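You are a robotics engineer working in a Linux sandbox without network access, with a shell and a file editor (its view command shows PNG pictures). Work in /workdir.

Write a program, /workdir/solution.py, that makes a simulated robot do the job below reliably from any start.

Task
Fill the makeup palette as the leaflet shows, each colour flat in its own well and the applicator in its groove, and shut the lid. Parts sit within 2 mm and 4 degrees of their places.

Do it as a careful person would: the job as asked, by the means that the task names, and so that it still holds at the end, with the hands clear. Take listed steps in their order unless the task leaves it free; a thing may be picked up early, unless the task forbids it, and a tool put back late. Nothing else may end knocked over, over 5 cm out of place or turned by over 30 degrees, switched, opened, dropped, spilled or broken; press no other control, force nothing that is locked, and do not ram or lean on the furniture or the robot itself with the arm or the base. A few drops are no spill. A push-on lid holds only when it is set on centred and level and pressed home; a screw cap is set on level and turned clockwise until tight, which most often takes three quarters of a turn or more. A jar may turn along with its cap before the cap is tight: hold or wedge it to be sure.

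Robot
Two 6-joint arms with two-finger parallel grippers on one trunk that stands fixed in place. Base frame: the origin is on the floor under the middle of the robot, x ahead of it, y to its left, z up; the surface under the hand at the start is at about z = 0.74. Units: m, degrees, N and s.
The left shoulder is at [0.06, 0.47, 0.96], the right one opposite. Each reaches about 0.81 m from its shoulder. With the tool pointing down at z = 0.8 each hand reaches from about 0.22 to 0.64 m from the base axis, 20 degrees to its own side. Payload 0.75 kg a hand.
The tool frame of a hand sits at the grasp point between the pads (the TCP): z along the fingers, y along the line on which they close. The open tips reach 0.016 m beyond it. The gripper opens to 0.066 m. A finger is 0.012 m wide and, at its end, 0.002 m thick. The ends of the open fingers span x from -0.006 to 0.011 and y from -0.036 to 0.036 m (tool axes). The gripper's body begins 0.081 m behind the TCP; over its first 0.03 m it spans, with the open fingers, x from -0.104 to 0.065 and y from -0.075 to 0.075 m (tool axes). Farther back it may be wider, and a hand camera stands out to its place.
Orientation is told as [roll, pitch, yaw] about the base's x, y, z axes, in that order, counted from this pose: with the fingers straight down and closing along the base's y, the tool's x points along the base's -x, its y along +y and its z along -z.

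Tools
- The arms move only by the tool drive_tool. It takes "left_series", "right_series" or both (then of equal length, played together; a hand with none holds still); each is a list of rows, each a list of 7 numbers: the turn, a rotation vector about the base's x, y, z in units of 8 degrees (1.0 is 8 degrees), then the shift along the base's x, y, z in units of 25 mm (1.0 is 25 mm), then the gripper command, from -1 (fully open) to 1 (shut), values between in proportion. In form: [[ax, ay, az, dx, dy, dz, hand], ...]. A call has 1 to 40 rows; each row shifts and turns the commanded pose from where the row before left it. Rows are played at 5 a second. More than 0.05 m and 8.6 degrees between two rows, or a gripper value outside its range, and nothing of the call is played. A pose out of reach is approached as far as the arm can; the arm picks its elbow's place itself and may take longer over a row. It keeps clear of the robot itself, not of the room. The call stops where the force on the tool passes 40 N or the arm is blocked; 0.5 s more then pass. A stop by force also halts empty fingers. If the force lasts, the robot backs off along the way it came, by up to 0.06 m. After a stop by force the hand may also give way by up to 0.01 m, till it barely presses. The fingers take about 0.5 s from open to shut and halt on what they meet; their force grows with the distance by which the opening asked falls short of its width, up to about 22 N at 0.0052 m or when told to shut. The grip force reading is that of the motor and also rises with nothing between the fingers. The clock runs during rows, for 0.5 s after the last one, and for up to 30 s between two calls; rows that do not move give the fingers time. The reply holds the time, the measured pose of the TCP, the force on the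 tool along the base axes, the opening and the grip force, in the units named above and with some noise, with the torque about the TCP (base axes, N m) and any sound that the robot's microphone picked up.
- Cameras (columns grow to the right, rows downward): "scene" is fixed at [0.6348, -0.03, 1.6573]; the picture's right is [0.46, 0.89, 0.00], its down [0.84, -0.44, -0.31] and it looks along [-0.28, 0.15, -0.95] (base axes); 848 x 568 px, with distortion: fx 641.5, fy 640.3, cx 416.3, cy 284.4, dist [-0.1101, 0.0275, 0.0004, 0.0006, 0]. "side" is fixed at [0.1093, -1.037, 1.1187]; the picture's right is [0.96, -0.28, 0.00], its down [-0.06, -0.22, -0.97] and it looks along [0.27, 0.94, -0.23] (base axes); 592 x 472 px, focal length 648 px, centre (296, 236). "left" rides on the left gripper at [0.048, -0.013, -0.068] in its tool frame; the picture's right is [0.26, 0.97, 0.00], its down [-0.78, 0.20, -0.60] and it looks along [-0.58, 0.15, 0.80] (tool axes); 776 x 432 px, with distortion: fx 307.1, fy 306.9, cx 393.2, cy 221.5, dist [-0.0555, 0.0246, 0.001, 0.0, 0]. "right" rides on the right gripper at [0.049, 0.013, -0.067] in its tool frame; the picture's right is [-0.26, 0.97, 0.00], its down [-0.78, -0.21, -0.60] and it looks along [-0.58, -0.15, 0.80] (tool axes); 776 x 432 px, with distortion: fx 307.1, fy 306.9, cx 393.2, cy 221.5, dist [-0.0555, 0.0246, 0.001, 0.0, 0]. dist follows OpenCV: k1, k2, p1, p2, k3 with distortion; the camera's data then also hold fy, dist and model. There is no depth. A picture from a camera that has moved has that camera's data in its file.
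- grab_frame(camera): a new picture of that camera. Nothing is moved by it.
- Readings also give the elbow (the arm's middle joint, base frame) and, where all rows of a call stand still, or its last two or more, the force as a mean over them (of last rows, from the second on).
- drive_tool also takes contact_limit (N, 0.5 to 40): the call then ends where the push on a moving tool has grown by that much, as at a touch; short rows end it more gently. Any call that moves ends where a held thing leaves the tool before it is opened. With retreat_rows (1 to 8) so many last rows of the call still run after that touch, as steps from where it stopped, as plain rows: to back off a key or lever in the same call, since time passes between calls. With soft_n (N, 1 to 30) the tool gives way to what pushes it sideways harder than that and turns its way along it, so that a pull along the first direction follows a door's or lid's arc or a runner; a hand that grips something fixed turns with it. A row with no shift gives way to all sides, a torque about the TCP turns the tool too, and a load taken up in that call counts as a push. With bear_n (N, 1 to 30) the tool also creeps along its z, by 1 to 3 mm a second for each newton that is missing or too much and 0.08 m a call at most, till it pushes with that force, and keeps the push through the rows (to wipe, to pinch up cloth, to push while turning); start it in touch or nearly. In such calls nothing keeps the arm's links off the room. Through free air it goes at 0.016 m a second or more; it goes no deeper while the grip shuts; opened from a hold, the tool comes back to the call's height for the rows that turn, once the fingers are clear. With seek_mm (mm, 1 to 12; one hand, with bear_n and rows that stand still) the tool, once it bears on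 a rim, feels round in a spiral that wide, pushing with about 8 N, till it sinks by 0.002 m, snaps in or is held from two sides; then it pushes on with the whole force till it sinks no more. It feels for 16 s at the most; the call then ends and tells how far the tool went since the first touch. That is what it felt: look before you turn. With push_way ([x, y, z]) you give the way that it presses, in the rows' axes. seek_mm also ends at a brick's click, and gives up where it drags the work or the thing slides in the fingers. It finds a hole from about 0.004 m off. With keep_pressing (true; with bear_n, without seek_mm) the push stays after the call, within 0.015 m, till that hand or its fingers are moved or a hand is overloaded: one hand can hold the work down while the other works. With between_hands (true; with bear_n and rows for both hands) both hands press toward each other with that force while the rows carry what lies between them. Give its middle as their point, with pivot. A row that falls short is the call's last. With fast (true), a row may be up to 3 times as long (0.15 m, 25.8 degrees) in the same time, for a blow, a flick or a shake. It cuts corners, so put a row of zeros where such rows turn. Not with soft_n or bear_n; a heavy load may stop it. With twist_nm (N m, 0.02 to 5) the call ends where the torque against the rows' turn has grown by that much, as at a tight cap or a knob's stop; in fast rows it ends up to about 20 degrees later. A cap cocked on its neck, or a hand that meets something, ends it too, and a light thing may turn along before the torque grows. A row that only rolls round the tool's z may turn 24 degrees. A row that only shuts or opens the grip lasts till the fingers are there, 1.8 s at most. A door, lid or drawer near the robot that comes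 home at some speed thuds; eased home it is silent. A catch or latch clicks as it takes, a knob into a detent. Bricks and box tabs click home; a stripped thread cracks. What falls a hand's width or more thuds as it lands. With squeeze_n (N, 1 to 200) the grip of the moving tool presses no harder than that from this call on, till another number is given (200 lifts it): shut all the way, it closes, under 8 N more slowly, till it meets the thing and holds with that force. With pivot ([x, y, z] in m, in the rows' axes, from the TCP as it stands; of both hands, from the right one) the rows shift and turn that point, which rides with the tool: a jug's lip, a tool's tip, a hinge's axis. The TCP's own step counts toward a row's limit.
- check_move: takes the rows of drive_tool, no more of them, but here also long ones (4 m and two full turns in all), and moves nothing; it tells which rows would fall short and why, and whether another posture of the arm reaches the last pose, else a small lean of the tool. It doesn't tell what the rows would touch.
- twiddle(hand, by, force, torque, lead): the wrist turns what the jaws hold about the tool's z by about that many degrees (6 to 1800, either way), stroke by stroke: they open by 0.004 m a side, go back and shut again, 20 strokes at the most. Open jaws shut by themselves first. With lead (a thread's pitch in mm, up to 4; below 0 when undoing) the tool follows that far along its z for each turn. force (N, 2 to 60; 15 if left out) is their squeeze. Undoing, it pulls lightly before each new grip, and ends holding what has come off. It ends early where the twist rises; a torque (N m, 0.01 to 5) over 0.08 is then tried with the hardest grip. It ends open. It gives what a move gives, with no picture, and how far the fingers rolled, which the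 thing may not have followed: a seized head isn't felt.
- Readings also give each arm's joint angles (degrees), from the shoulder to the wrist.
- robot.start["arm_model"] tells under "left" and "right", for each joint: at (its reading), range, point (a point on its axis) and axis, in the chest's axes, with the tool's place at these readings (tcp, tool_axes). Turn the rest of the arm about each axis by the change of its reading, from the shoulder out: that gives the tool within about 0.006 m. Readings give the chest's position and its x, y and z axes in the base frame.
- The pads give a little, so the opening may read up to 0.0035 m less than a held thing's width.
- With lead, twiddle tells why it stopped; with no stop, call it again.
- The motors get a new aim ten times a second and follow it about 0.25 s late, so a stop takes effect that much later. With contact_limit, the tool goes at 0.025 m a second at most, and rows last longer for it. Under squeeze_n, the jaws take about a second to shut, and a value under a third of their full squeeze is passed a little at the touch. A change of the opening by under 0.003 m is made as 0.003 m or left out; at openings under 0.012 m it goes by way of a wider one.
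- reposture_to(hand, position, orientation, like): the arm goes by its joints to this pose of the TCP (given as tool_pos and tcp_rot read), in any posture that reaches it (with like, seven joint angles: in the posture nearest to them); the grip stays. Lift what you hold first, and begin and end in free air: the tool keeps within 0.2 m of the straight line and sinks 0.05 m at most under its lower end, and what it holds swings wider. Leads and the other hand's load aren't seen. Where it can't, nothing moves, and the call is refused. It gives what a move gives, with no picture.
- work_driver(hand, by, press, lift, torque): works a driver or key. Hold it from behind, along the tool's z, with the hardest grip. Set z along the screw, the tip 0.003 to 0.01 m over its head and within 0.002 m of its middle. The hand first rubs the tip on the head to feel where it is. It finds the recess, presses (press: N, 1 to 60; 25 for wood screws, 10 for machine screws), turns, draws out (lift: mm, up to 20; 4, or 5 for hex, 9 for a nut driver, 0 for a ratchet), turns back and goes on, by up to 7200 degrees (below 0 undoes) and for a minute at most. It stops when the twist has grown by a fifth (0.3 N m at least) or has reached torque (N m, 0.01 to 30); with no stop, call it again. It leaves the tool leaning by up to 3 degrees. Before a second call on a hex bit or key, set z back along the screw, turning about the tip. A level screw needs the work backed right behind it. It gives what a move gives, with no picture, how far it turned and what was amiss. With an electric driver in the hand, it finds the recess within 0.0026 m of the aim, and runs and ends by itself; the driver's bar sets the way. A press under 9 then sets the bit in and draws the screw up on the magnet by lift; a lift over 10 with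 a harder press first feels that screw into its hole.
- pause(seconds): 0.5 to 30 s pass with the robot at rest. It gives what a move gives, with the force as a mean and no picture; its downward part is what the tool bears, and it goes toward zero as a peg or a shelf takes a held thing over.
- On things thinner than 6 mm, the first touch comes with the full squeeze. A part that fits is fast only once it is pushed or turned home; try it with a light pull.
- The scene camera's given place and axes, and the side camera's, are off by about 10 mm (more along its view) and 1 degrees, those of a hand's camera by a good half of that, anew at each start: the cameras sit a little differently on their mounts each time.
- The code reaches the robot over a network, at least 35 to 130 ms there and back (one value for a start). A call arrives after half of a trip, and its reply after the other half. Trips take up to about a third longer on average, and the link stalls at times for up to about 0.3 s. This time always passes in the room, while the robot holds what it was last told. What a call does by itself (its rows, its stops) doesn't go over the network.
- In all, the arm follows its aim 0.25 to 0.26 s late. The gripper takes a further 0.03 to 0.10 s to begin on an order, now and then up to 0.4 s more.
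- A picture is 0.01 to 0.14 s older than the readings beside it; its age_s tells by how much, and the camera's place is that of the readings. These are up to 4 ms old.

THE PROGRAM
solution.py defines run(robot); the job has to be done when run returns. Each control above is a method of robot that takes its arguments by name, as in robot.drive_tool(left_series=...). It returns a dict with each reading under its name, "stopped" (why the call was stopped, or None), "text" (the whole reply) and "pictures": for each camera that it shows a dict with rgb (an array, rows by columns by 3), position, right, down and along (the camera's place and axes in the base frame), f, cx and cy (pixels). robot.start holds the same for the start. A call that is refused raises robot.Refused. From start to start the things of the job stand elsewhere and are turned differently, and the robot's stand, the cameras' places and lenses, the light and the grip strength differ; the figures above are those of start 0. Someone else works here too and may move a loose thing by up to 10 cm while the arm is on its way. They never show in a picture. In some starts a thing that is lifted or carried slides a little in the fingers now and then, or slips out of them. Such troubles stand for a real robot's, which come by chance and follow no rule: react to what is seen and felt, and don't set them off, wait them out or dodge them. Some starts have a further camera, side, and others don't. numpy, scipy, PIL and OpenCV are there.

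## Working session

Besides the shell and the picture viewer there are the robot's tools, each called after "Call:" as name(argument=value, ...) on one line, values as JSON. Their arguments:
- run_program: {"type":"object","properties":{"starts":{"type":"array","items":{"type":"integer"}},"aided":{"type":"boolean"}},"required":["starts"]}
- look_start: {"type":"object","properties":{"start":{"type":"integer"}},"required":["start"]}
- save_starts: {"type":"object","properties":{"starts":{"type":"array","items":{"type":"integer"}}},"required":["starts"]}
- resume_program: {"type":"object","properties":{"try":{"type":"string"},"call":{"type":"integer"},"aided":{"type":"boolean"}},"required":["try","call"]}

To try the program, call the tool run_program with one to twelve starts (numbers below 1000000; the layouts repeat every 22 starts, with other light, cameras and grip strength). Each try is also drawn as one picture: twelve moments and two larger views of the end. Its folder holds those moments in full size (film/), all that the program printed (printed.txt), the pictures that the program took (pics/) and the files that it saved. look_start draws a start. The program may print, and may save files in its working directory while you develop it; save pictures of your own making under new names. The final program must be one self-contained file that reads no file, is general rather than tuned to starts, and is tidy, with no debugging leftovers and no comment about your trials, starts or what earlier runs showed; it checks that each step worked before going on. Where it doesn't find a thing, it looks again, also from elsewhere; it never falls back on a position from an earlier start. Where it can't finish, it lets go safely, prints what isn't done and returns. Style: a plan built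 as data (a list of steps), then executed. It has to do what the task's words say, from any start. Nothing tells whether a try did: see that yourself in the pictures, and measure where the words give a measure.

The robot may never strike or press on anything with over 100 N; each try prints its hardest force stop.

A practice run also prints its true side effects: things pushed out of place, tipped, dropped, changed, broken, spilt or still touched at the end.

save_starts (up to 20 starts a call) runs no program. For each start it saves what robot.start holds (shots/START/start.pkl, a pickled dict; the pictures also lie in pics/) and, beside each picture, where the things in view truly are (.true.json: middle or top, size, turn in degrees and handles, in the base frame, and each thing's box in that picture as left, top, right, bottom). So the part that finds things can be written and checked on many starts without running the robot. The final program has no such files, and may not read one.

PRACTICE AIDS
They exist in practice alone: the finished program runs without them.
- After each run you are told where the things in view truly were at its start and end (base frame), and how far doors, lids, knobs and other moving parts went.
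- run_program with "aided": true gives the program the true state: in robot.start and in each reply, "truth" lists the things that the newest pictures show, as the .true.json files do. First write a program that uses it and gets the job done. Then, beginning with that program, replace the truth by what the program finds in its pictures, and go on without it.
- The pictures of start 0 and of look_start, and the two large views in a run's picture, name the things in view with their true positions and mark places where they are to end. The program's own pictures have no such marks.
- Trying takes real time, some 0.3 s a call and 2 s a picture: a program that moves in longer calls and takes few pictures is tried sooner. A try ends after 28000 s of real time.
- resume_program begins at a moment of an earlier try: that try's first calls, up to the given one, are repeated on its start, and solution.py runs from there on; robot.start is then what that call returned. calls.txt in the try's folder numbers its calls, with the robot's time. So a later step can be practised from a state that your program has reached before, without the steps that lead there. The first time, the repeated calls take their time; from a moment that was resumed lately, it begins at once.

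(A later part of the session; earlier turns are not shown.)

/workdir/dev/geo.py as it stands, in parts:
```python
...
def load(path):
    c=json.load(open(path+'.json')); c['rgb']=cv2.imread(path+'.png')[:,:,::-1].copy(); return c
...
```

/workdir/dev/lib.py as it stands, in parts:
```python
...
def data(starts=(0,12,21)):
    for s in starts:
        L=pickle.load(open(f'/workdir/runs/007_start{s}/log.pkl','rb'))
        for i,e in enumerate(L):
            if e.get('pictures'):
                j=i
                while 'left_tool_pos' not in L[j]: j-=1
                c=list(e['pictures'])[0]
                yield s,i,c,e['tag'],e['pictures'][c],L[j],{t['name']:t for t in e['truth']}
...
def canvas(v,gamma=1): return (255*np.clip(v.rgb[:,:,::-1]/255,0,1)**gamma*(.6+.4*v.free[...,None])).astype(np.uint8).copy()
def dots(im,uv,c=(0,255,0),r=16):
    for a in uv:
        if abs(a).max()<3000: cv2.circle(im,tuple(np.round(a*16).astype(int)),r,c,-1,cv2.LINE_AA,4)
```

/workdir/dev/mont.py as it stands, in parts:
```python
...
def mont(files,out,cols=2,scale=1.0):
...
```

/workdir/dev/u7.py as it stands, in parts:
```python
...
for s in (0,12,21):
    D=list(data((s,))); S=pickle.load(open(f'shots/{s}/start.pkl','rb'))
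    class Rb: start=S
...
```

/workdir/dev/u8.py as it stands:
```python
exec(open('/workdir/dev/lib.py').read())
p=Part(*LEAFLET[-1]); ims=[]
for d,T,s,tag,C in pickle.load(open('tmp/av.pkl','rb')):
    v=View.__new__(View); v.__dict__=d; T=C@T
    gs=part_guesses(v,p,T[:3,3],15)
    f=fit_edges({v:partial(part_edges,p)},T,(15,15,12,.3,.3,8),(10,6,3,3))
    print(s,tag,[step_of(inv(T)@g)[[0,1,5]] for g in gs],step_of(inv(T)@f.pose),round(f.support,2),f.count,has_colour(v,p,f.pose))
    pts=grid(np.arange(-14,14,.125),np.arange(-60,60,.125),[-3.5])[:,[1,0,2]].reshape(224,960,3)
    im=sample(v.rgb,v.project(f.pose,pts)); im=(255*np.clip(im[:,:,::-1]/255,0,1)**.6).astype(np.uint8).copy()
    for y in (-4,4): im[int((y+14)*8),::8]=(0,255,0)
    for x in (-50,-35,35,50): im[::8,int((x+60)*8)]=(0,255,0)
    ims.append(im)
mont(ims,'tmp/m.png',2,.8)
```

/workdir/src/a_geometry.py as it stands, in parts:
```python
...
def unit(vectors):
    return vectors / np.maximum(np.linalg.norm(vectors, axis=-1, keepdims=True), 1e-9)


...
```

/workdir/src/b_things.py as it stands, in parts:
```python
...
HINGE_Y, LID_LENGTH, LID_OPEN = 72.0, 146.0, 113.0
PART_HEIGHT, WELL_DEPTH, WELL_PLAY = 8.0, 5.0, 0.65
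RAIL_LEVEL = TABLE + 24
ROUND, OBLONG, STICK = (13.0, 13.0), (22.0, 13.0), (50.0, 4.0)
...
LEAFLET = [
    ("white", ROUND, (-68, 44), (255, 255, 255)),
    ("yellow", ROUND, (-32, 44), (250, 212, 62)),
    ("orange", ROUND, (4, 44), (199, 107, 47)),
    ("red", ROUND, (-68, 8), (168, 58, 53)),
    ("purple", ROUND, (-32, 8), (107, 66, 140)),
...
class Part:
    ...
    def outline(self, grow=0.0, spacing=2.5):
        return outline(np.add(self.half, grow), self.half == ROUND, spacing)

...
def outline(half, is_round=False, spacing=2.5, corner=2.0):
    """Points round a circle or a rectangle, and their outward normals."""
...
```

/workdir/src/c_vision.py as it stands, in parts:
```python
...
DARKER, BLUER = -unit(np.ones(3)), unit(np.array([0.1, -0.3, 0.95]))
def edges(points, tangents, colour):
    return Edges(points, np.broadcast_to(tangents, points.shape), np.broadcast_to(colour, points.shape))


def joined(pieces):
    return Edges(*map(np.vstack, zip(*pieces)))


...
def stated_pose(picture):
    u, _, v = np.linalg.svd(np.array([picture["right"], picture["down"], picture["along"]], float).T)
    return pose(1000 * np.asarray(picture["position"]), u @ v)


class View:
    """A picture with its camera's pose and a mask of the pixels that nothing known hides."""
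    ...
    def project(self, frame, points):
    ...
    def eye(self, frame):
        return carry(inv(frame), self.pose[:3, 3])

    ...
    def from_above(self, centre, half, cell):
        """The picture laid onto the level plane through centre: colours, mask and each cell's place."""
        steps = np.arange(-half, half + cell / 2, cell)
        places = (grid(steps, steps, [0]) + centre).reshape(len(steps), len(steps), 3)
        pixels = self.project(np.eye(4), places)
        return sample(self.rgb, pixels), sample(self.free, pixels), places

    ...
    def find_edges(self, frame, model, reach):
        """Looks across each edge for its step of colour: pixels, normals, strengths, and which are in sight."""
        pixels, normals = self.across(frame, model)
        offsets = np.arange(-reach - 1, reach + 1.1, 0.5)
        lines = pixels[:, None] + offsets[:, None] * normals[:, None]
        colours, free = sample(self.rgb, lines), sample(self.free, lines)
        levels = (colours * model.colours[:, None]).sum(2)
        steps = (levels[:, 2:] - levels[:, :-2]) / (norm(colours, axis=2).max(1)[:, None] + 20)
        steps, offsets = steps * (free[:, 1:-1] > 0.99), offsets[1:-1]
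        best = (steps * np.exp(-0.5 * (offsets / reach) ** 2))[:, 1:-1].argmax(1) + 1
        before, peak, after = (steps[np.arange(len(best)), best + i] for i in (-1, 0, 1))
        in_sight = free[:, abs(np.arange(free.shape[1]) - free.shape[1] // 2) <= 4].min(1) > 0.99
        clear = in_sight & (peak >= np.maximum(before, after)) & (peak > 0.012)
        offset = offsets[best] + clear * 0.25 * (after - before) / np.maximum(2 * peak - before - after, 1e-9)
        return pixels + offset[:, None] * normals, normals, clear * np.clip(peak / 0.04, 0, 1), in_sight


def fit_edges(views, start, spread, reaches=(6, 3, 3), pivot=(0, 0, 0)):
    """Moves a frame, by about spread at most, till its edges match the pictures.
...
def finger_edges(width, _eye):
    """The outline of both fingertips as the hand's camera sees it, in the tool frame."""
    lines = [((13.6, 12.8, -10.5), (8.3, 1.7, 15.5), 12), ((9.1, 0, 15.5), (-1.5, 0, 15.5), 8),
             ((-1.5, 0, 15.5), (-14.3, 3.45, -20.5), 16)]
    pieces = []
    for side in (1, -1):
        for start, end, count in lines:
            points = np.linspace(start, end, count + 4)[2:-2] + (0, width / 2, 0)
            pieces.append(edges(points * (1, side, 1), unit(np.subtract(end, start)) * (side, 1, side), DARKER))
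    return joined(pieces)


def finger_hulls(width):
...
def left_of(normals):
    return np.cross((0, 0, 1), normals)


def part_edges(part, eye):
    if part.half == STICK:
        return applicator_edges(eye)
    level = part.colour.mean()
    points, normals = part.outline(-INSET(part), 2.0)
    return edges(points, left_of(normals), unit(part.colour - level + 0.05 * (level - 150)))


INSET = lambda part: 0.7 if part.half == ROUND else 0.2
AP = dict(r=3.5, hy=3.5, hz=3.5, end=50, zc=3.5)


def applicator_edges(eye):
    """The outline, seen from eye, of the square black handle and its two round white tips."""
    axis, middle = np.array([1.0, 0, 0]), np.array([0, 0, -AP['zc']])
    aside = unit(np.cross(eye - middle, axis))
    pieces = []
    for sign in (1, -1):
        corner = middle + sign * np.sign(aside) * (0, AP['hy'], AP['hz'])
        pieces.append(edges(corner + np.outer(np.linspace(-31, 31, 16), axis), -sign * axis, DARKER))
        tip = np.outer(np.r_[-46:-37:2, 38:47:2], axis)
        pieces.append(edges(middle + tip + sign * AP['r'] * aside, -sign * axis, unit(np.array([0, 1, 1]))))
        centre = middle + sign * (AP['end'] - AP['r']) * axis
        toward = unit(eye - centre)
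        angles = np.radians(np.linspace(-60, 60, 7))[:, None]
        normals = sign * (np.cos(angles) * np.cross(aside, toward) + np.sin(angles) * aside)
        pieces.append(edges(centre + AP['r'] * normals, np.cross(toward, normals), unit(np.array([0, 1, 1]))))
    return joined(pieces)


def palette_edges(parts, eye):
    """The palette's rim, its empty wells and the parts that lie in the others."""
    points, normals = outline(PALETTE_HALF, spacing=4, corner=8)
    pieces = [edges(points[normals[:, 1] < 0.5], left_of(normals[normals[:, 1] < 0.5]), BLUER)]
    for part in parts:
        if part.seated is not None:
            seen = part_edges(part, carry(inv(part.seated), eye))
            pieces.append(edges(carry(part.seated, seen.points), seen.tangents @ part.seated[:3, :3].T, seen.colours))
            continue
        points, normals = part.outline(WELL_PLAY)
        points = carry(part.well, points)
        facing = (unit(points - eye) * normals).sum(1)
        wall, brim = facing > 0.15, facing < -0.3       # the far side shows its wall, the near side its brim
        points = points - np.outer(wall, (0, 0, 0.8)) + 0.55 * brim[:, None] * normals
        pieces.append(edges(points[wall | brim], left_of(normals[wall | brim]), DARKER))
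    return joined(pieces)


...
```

View /workdir/tmp/m.png

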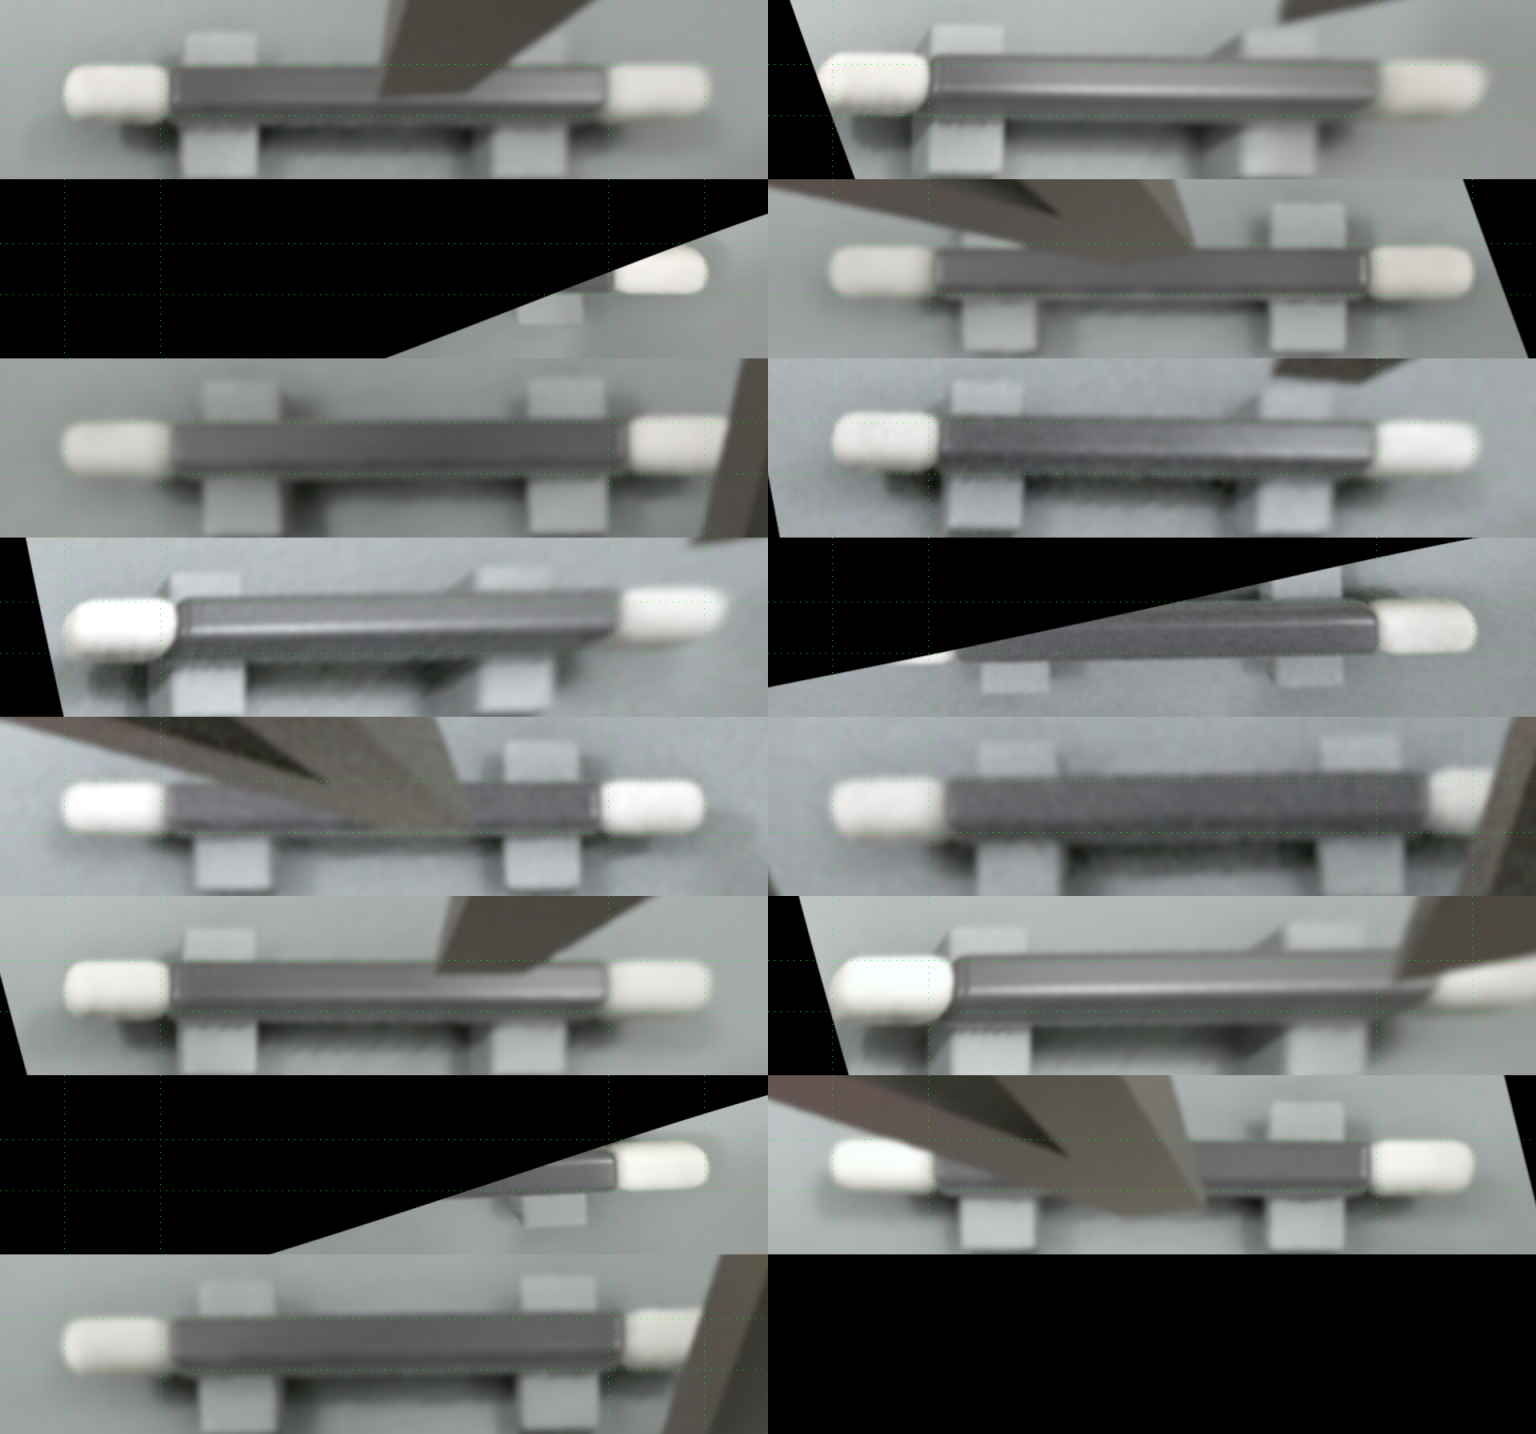

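```bash
cd /workdir; python - <<'E'
s=open('src/c_vision.py').read()
a=s.index("def part_edges("); b=s.index("def palette_edges(")
s=s[:a]+'''def part_edges(part, eye):
    if part.half == STICK:
        return applicator_edges(eye)
    level = part.colour.mean()
    points, normals = part.outline(-RIM_WIDTH if level < 250 else -0.2, 2.0)    # white merges with the bright rim
    return edges(points, left_of(normals), unit(part.colour - level + 0.05 * (level - 150)))


def silhouette(middle, half, radius, eye, spacing):
    """Points and tangents round a box with rounded edges as it is seen from eye."""
    toward = unit(eye - middle)
    aside = unit(np.cross(toward, (1, 0, 0)))
    angles = np.radians(np.arange(7.5, 375, 15))[:, None]
    normals = np.cos(angles) * aside + np.sin(angles) * np.cross(toward, aside)
    corners = middle + np.sign(normals) * np.subtract(half, radius) + radius * normals
    way = np.r_[0, np.cumsum(norm(np.diff(corners, axis=0), axis=1))]
    marks = np.linspace(0, way[-1], spacing, endpoint=False)
    points, ahead = (np.stack([np.interp(marks + on, way, axis) for axis in corners.T], 1) for on in (0, 0.05))
    return points, unit(ahead - points)


def applicator_edges(eye):
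    """The sides of the black handle and the outer parts of the two white tips."""
    points, tangents = silhouette((0, 0, -4), (34, 4, 4), 1.5, eye, 24)
    pieces = [edges(points[abs(points[:, 0]) < 31], tangents[abs(points[:, 0]) < 31], DARKER)]
    for end in (-42, 42):
        points, tangents = silhouette((end, 0, -4), (8, 4, 4), TIPR, eye, 30)
        pieces.append(edges(points[abs(points[:, 0]) > 37], tangents[abs(points[:, 0]) > 37], -DARKER))
    return joined(pieces)


TIPR = 3.2


'''+s[b:]
s=s.replace("def silhouette(middle, half, radius, eye, spacing)","def silhouette(middle, half, radius, eye, count)").replace("way[-1], spacing, endpoint","way[-1], count, endpoint")
open('src/c_vision.py','w').write(s)
s=open('src/b_things.py').read()
s=s.replace("PART_HEIGHT, WELL_DEPTH, WELL_PLAY = 8.0, 5.0, 0.65","PART_HEIGHT, RIM_WIDTH, WELL_DEPTH, WELL_PLAY = 8.0, 0.73, 5.0, 0.65")
open('src/b_things.py','w').write(s)
E
sed -i 's/\[-3.5\]/[-4]/' dev/u8.py; python dev/u8.py | sed 's/\[array.*)\] //'
```

```text
0 right 0 0 [-0.33 -0.37 -0.91 -0.01 -0.01 -0.19] 0.51 29 True
0 right 0 25 [ 0.1  -0.66 -1.14 -0.01 -0.06  0.02] 0.56 30 True
0 right 90 25 [ 1.37  2.09 -2.97 -0.    0.   -0.73] 0.93 13 False
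0 right 180 -25 [-0.6   0.41 -0.84 -0.02  0.02 -0.25] 0.59 32 True
0 right -90 -25 [ -8.09  -4.34 -15.33  -0.02  -0.01  -0.04] 0.52 31 True
12 right 0 0 [ 1.37 -1.12 -1.05 -0.01 -0.01  0.22] 0.52 31 True
12 right 0 25 [ 2.38 -1.38 -1.77 -0.01 -0.1   0.48] 0.65 39 True
12 right 90 25 [ 4.96  1.11 -5.38  0.    0.01  0.67] 0.88 29 True
12 right 180 -25 [ 1.84  0.59 -1.11 -0.01  0.01  0.18] 0.6 28 True
12 right -90 -25 [ -3.57  -5.36 -11.55  -0.01   0.     0.29] 0.65 32 True
21 right 0 0 [ 2.1   0.13 -1.39 -0.01 -0.04  0.26] 0.61 35 True
21 right 0 25 [ 16.4  -11.   -19.08  -0.    -0.01   0.85] 0.45 21 True
21 right 90 25 [ 4.62  2.44 -5.25  0.01  0.    0.92] 0.92 22 True
21 right 180 -25 [ 0.78  0.32 -1.98 -0.01  0.02  0.88] 0.62 25 True
21 right -90 -25 [ -5.6   -6.07 -17.76  -0.    -0.01   0.64] 0.5 30 True
```

```bash
cd /workdir; cat > dev/u9.py <<'E'
exec(open('/workdir/dev/lib.py').read())
p=Part(*LEAFLET[-1]); ims=[]
for d,T,s,tag,C in pickle.load(open('tmp/av.pkl','rb')):
    if '180' not in tag and tag!='right 0 0': continue
    v=View.__new__(View); v.__dict__=d; T=C@T
    f=fit_edges({v:partial(part_edges,p)},T,(15,15,12,.3,.3,8),(10,6,3,3))
    m=part_edges(p,v.eye(f.pose)); hit,n,st,ins=v.find_edges(f.pose,m,3); uv=v.project(f.pose,m.points)
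    for e in (-42,42):
        c=v.project(f.pose,np.array([e,0,-4.])).round().astype(int); im=np.pad(canvas(v,.7),((100,100),(100,100),(0,0)))[c[1]+60:c[1]+140,c[0]+70:c[0]+130]; im=cv2.resize(im,None,fx=6,fy=6,interpolation=cv2.INTER_CUBIC)
        dots(im,(uv-c+[30.5,40.5])*6,(0,255,0),30); dots(im,(hit[st>0]-c+[30.5,40.5])*6,(0,0,255),25); ims.append(im)
mont(ims,'tmp/m.png',4)
E
python dev/u9.py
```

```text
(no output)
```

View /workdir/tmp/m.png

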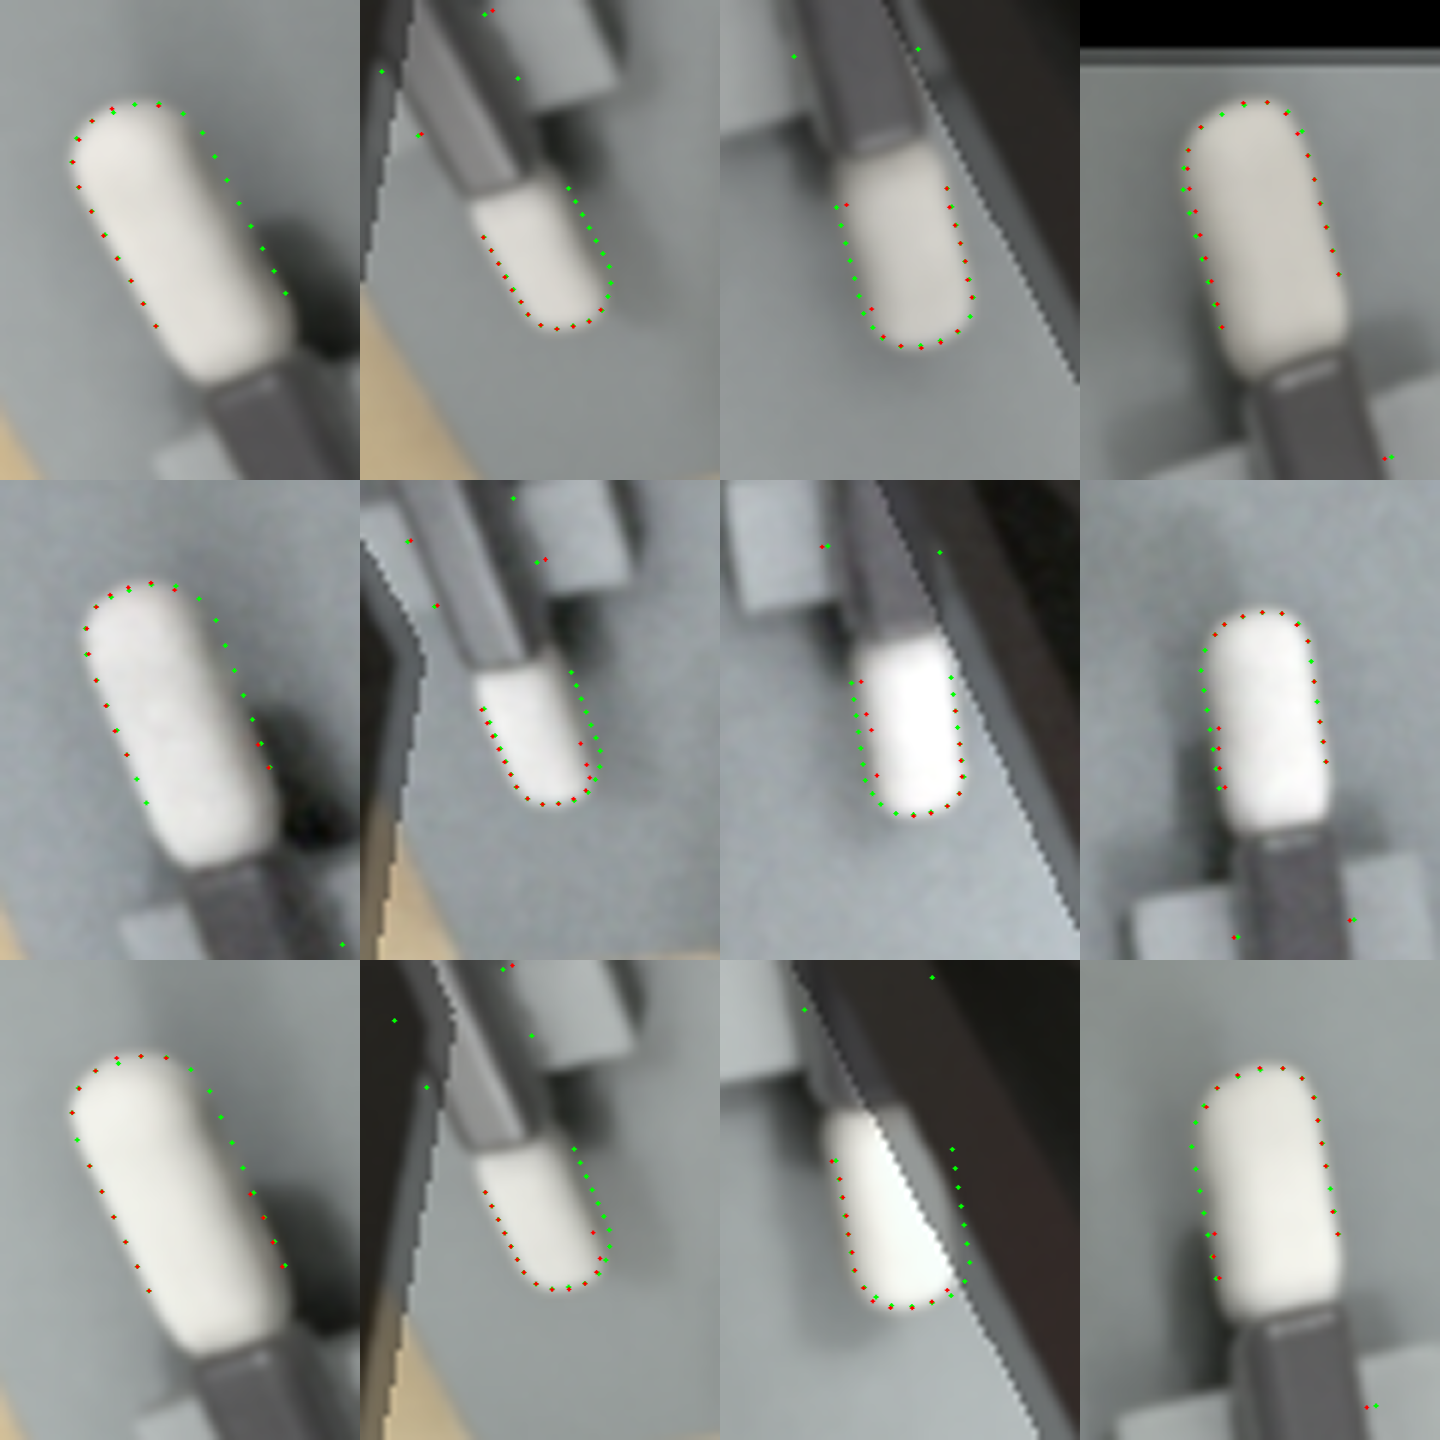

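```bash
cd /workdir; python - <<'E'
s=open('src/c_vision.py').read()
s=s.replace('''        best = (steps * np.exp(-0.5 * (offsets / reach) ** 2))[:, 1:-1].argmax(1) + 1
''','''        is_peak = steps[:, 1:-1] >= np.maximum(steps[:, :-2], steps[:, 2:])
        best = (is_peak * (steps * np.exp(-0.5 * (offsets / reach) ** 2))[:, 1:-1]).argmax(1) + 1
''')
s=s.replace('''    points, tangents = silhouette((0, 0, -4), (34, 4, 4), 1.5, eye, 24)
    pieces = [edges(points[abs(points[:, 0]) < 31], tangents[abs(points[:, 0]) < 31], DARKER)]
    for end in (-42, 42):
        points, tangents = silhouette((end, 0, -4), (8, 4, 4), TIPR, eye, 30)
        pieces.append(edges(points[abs(points[:, 0]) > 37], tangents[abs(points[:, 0]) > 37], -DARKER))
    return joined(pieces)


TIPR = 3.2
''','''    pieces = []
    for middle, half, radius, colour in ((0, 34, 1.5, DARKER), (-42, 8, 3.2, -DARKER), (42, 8, 3.2, -DARKER)):
        points, tangents = silhouette((middle, 0, -4), (half, 4, 4), radius, eye, 30)
        lit = np.cross(tangents, unit(eye - points))[:, 2] > -0.3
        used = lit & (abs(abs(points[:, 0]) - 34) > 3)
        pieces.append(edges(points[used], tangents[used], colour))
    return joined(pieces)
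''')
s=s.replace('"""The sides of the black handle and the outer parts of the two white tips."""','"""The outline of the black handle and the two white tips, without their joints and their shaded undersides."""')
open('src/c_vision.py','w').write(s)
E
sed -i 's/(15,15,12,.3,.3,8)/(15,15,3,.3,.3,8)/' dev/u8.py; python dev/u8.py | sed 's/\[array.*)\] //'; sed -i '/^INSET/d' dev/u7.py; python dev/u7.py | grep -v mount | tail -32;  python dev/u1.py | sed 's/np.float64//g' | awk '$2<2'
```

```text
0 right 0 0 [-0.31 -0.4  -0.97 -0.01 -0.   -0.23] 0.86 30 True
0 right 0 25 [-0.07 -0.57 -1.04 -0.02  0.   -0.09] 0.86 31 True
0 right 90 25 [ 0.3   0.74 -1.19  0.    0.01  0.12] 0.93 13 False
0 right 180 -25 [-0.58  0.32 -0.95 -0.06  0.02 -0.2 ] 0.62 36 True
0 right -90 -25 [-4.37 -2.04 -7.6  -0.05 -0.01 -0.3 ] 0.61 38 True
12 right 0 0 [ 1.32 -1.14 -1.17 -0.02  0.    0.11] 0.95 38 True
12 right 0 25 [ 1.91 -1.01 -1.21 -0.01 -0.01  0.32] 0.95 35 True
12 right 90 25 [ 3.19 -0.16 -2.76  0.02  0.02  0.76] 0.89 24 True
12 right 180 -25 [ 1.83  0.55 -1.13 -0.01  0.02  0.17] 0.66 33 True
12 right -90 -25 [ 0.86  0.05 -0.87 -0.01 -0.01  0.66] 0.89 25 True
21 right 0 0 [ 2.05  0.2  -1.33 -0.01 -0.    0.16] 0.94 33 True
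21 right 0 25 [ 4.5  -0.97 -3.22 -0.    0.03  0.92] 0.81 21 True
21 right 90 25 [ 4.11  2.14 -4.42  0.02  0.03  1.  ] 1.0 25 True
21 right 180 -25 [ 0.77  0.34 -1.91 -0.02  0.02  0.9 ] 0.67 29 True
21 right -90 -25 [ 1.21  1.25 -0.87 -0.01 -0.01  0.49] 0.87 26 True
12 right 40 30      0.92 426 pre [ 1.16  0.53  0.34 -0.02 -0.03  0.09] post [ 0.74  0.17  0.35 -0.01 -0.03  0.09] true [-2.39 -9.04  0.22]
12 right 180 -25    1.0 247 pre [-0.95  0.46  1.55  0.22 -0.13 -0.1 ] post [-0.41  0.14  0.52 -0.03 -0.29 -0.12] true [-2.66 -8.67  0.21]
12 right -90 -25    0.99 154 pre [-0.48 -1.39  0.95 -0.09  0.08  0.03] post [-0.2  -0.93  0.81 -0.04  0.03 -0.02] true [-2.73 -8.77  0.15]
   miss right 90 25 applicator
0.2668139934539795
0.24484610557556152
21 left -30 0       0.97 244 pre [ 3.81  3.66  1.02  2.52 -0.42 -3.25] post [ 0.16 -0.19  0.17  0.01 -0.02 -0.03] true [ 3.51 -7.31 -0.26]
21 left -30 15      0.98 281 pre [-0.44 -0.89  0.07  0.05 -0.21 -0.2 ] post [-0.04 -0.07 -0.01  0.04 -0.06 -0.04] true [ 4.79 -7.89 -0.67]
21 left -30 30      0.98 356 pre [0.27 0.32 0.08 0.18 0.08 0.1 ] post [0.08 0.01 0.05 0.07 0.   0.04] true [ 5.52 -9.01 -0.56]
21 left 0 25        0.99 334 pre [ 0.42 -0.43 -0.09 -0.06  0.    0.07] post [ 0.26 -0.2   0.04  0.03  0.03  0.06] true [ 5.23 -9.67 -0.46]
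21 left -70 25      0.96 385 pre [ 0.21  0.18  0.1   0.06 -0.05 -0.09] post [ 0.13  0.08  0.02  0.02 -0.02 -0.06] true [  5.6  -10.48  -0.51]
21 left 165 -15     0.99 235 pre [-0.15 -0.1  -0.57  0.01 -0.08  0.02] post [-0.1  -0.07 -0.45  0.04 -0.08  0.02] true [  5.92 -11.11  -0.59]
21 left 165 -30     0.97 277 pre [ 0.3  -0.11  0.2  -0.   -0.13  0.01] post [ 0.17 -0.06  0.1   0.   -0.04  0.04] true [  6.44 -11.95  -0.75]
21 left 190 -25     0.96 260 pre [ 0.04 -0.26 -0.11 -0.01  0.03  0.01] post [ 0.05 -0.19 -0.07  0.    0.02  0.01] true [  7.01 -12.87  -0.83]
21 right 0 0        0.91 251 pre [-8.16  9.68  2.   -1.73  1.98  0.78] post [-0.23  0.08  0.26  0.01  0.04  0.01] true [ 1.18 -5.16  0.05]
21 right 0 25       0.95 317 pre [-0.02  0.31  0.51  0.09 -0.04 -0.08] post [ 0.07 -0.07  0.16 -0.   -0.01 -0.01] true [ 1.41 -5.5   0.01]
21 right 90 25      0.96 410 pre [-0.93  0.26  0.93 -0.01  0.4  -0.23] post [-0.39 -0.03  0.11 -0.01 -0.02 -0.12] true [ 1.65 -5.53  0.02]
21 right 40 30      0.96 388 pre [ 0.36 -0.55  0.2  -0.14 -0.02  0.05] post [ 0.24 -0.31  0.16 -0.09 -0.03  0.03] true [ 1.23 -5.04  0.07]
21 right 180 -25    0.99 307 pre [ 0.01 -1.18 -1.38 -0.09 -0.08  0.07] post [-0.12 -0.61 -0.9   0.12  0.02  0.05] true [ 1.41 -5.16  0.06]
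21 right -90 -25    0.86 125 pre [ 0.25 -0.73 -0.37  0.16  0.11  0.01] post [ 0.19 -0.46 -0.24  0.2   0.12 -0.01] true [ 1.2  -5.14  0.04]
   miss right 0 25 applicator
white        12 inset -0.01 0.27 xy [-6.89  1.84] [1.69 1.36] support 1.0 1.0 yaw 66.24
yellow       4 inset -0.05 0.1 xy [-8.88  1.23] [0.16 0.14] support 1.0 1.0 yaw 0.0
orange       19 inset 0.09 0.14 xy [-7.41  1.53] [1.51 1.36] support 1.0 1.0 yaw 82.42
red          5 inset -0.01 0.06 xy [-6.67  0.96] [1.86 1.56] support 1.0 1.0 yaw 71.44
blue         15 inset -0.0 0.04 xy [-7.58  0.84] [1.66 1.2 ] support 1.0 1.0 yaw 83.19
green        13 inset 0.07 0.11 xy [-6.7   0.95] [1.85 1.47] support 1.0 1.0 yaw 74.87
black        20 inset 0.06 0.02 xy [-7.21  1.28] [1.85 1.35] support 1.0 1.0 yaw 76.94
highlighter  15 inset -0.17 0.08 xy [-5.92  1.76] [1.64 1.44] support 0.93 0.68 yaw 0.15
blusher      9 inset -0.16 0.06 xy [-5.3  1.7] [1.29 1.53] support 1.0 1.0 yaw 0.2
bronzer      15 inset -0.09 0.1 xy [-6.01  1.72] [1.3 2.9] support 0.96 0.63 yaw 0.16
applicator   11 inset 0.19 0.24 xy [-7.41  2.22] [3.51 1.3 ] support 0.79 0.62 yaw 0.23
0 0 [(1.0), (1.0), (1.0), (0.58)] 289 [ 11.1 -11.9   5.7] 0.2 t 0.5 [] 2.6 4.9
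2 0 [(0.82), (0.81), (0.62), (0.32)] 292 [ 0.9  5.8 31.6] -0.6 t 0.5 [] 0.9 4.7
3 1 [(0.68), (0.59), (0.44), (0.45)] 231 [ 3.8 -5.1 -7.2] -0.0 t 0.9 ['black?'] 1.5 4.8
4 0 [(0.89), (0.76), (0.72), (0.43)] 116 [-1.3  2.1 21.7] 0.1 t 0.4 [] 0.6 4.8
5 0 [(0.75), (0.54), (0.52), (0.39)] 258 [-5.7  3.4  3.6] -0.1 t 0.5 ['highlighter?', 'blusher?'] 1.3 4.7
6 0 [(0.83), (0.5), (0.52), (0.44)] 139 [ 1.8 -8.1 -5.7] -0.2 t 0.4 [] 1.1 4.3
7 0 [(0.94), (0.94), (0.39), (0.4)] 282 [-13.6  -0.6  13.6] 0.1 t 0.4 ['black?'] 0.3 4.3
8 0 [(1.0), (0.82), (0.86), (0.86)] 144 [10.4 11.8  7.3] -0.1 t 0.4 ['black?'] 1.7 4.2
9 1 [(0.85), (0.61), (0.64), (0.73)] 122 [  8.   -5.1 -12.5] -0.4 t 0.8 [] 1.1 4.2
10 0 [(1.0), (0.84), (0.61), (0.38)] 155 [ -2.6  -9.2 -25.7] -0.0 t 0.4 [] 1.1 4.3
11 0 [(0.78), (0.55), (0.43), (0.41)] 270 [-22.9  -4.8   0.6] -0.1 t 0.4 ['red?', ('black', array([389., 250.]))] 1.0 4.3
12 0 [(0.96), (0.5), (0.42), (0.41)] 212 [-22.8   2.6  -1.8] -0.5 t 0.4 [] 1.3 4.3
13 0 [(1.0), (1.0), (0.65), (0.61)] 303 [-6.  -2.7  2.8] 0.2 t 0.4 [] 0.5 4.3
14 0 [(0.67), (0.44), (0.38), (0.33)] 263 [-7.7 -6.8  8.4] 0.5 t 0.4 [] 2.9 4.3
15 0 [(0.94), (0.94), (0.47), (0.52)] 397 [ 25.2 -14.4  11.1] -0.2 t 0.4 [('highlighter', array([ 254., -113.]))] 0.9 4.2
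18 0 [(1.0), (1.0), (0.72), (0.58)] 283 [ 3.  -1.9  9.3] -0.3 t 0.4 [] 0.9 4.2
19 0 [(0.98), (0.78), (0.64), (0.62)] 127 [-5.5  6.9 -6.2] 1.3 t 0.3 [] 0.8 4.2
20 0 [(0.84), (0.84), (0.57), (0.48)] 213 [  5.8  16.9 -13.9] 1.0 t 0.4 [] 1.4 4.2
21 0 [(1.0), (0.61), (0.59), (0.56)] 325 [ 2.4 15.5  4.7] -0.2 t 0.4 [] 1.0 4.2
23 0 [(0.62), (0.46), (0.45), (0.59)] 242 [14.4  8.7  9.1] -0.2 t 0.4 [('black', array([366., 127.]))] 1.5 4.3
26 0 [(0.7), (0.69), (0.61), (0.59)] 197 [-3.6 -3.  12.9] -0.8 t 0.4 ['red?'] 1.5 4.3
32 0 [(0.97), (0.97), (0.68), (0.55)] 409 [9.6 9.7 2.4] -0.4 t 0.4 [('bronzer', array([ 619., -249.]))] 1.1 4.3
```

```bash
cd /workdir; sed -i 's/8.0, 0.73, 5.0/8.0, 0.7, 5.0/' src/b_things.py; python - <<'E'
exec(open('/workdir/dev/lib.py').read())
ims=[]
for s in range(22):
    S=pickle.load(open(f'shots/{s}/start.pkl','rb')); pic=S['pictures']['scene']; v=View(pic,stated_pose(pic))
    im=np.clip(v.from_above(np.array([500,0,745.]),480,2.4)[0],0,255).astype(np.uint8)[::-1,::-1,::-1][50:330].copy()
    cv2.putText(im,str(s),(5,20),0,.7,(0,255,0),2)
    for x in (300,400,500,600,700): im[int((980-x)/2.4)-50,::6]=(0,255,255)
    ims.append(im)
mont(ims,'tmp/m.png',4)
E
```

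```text
(no output)
```

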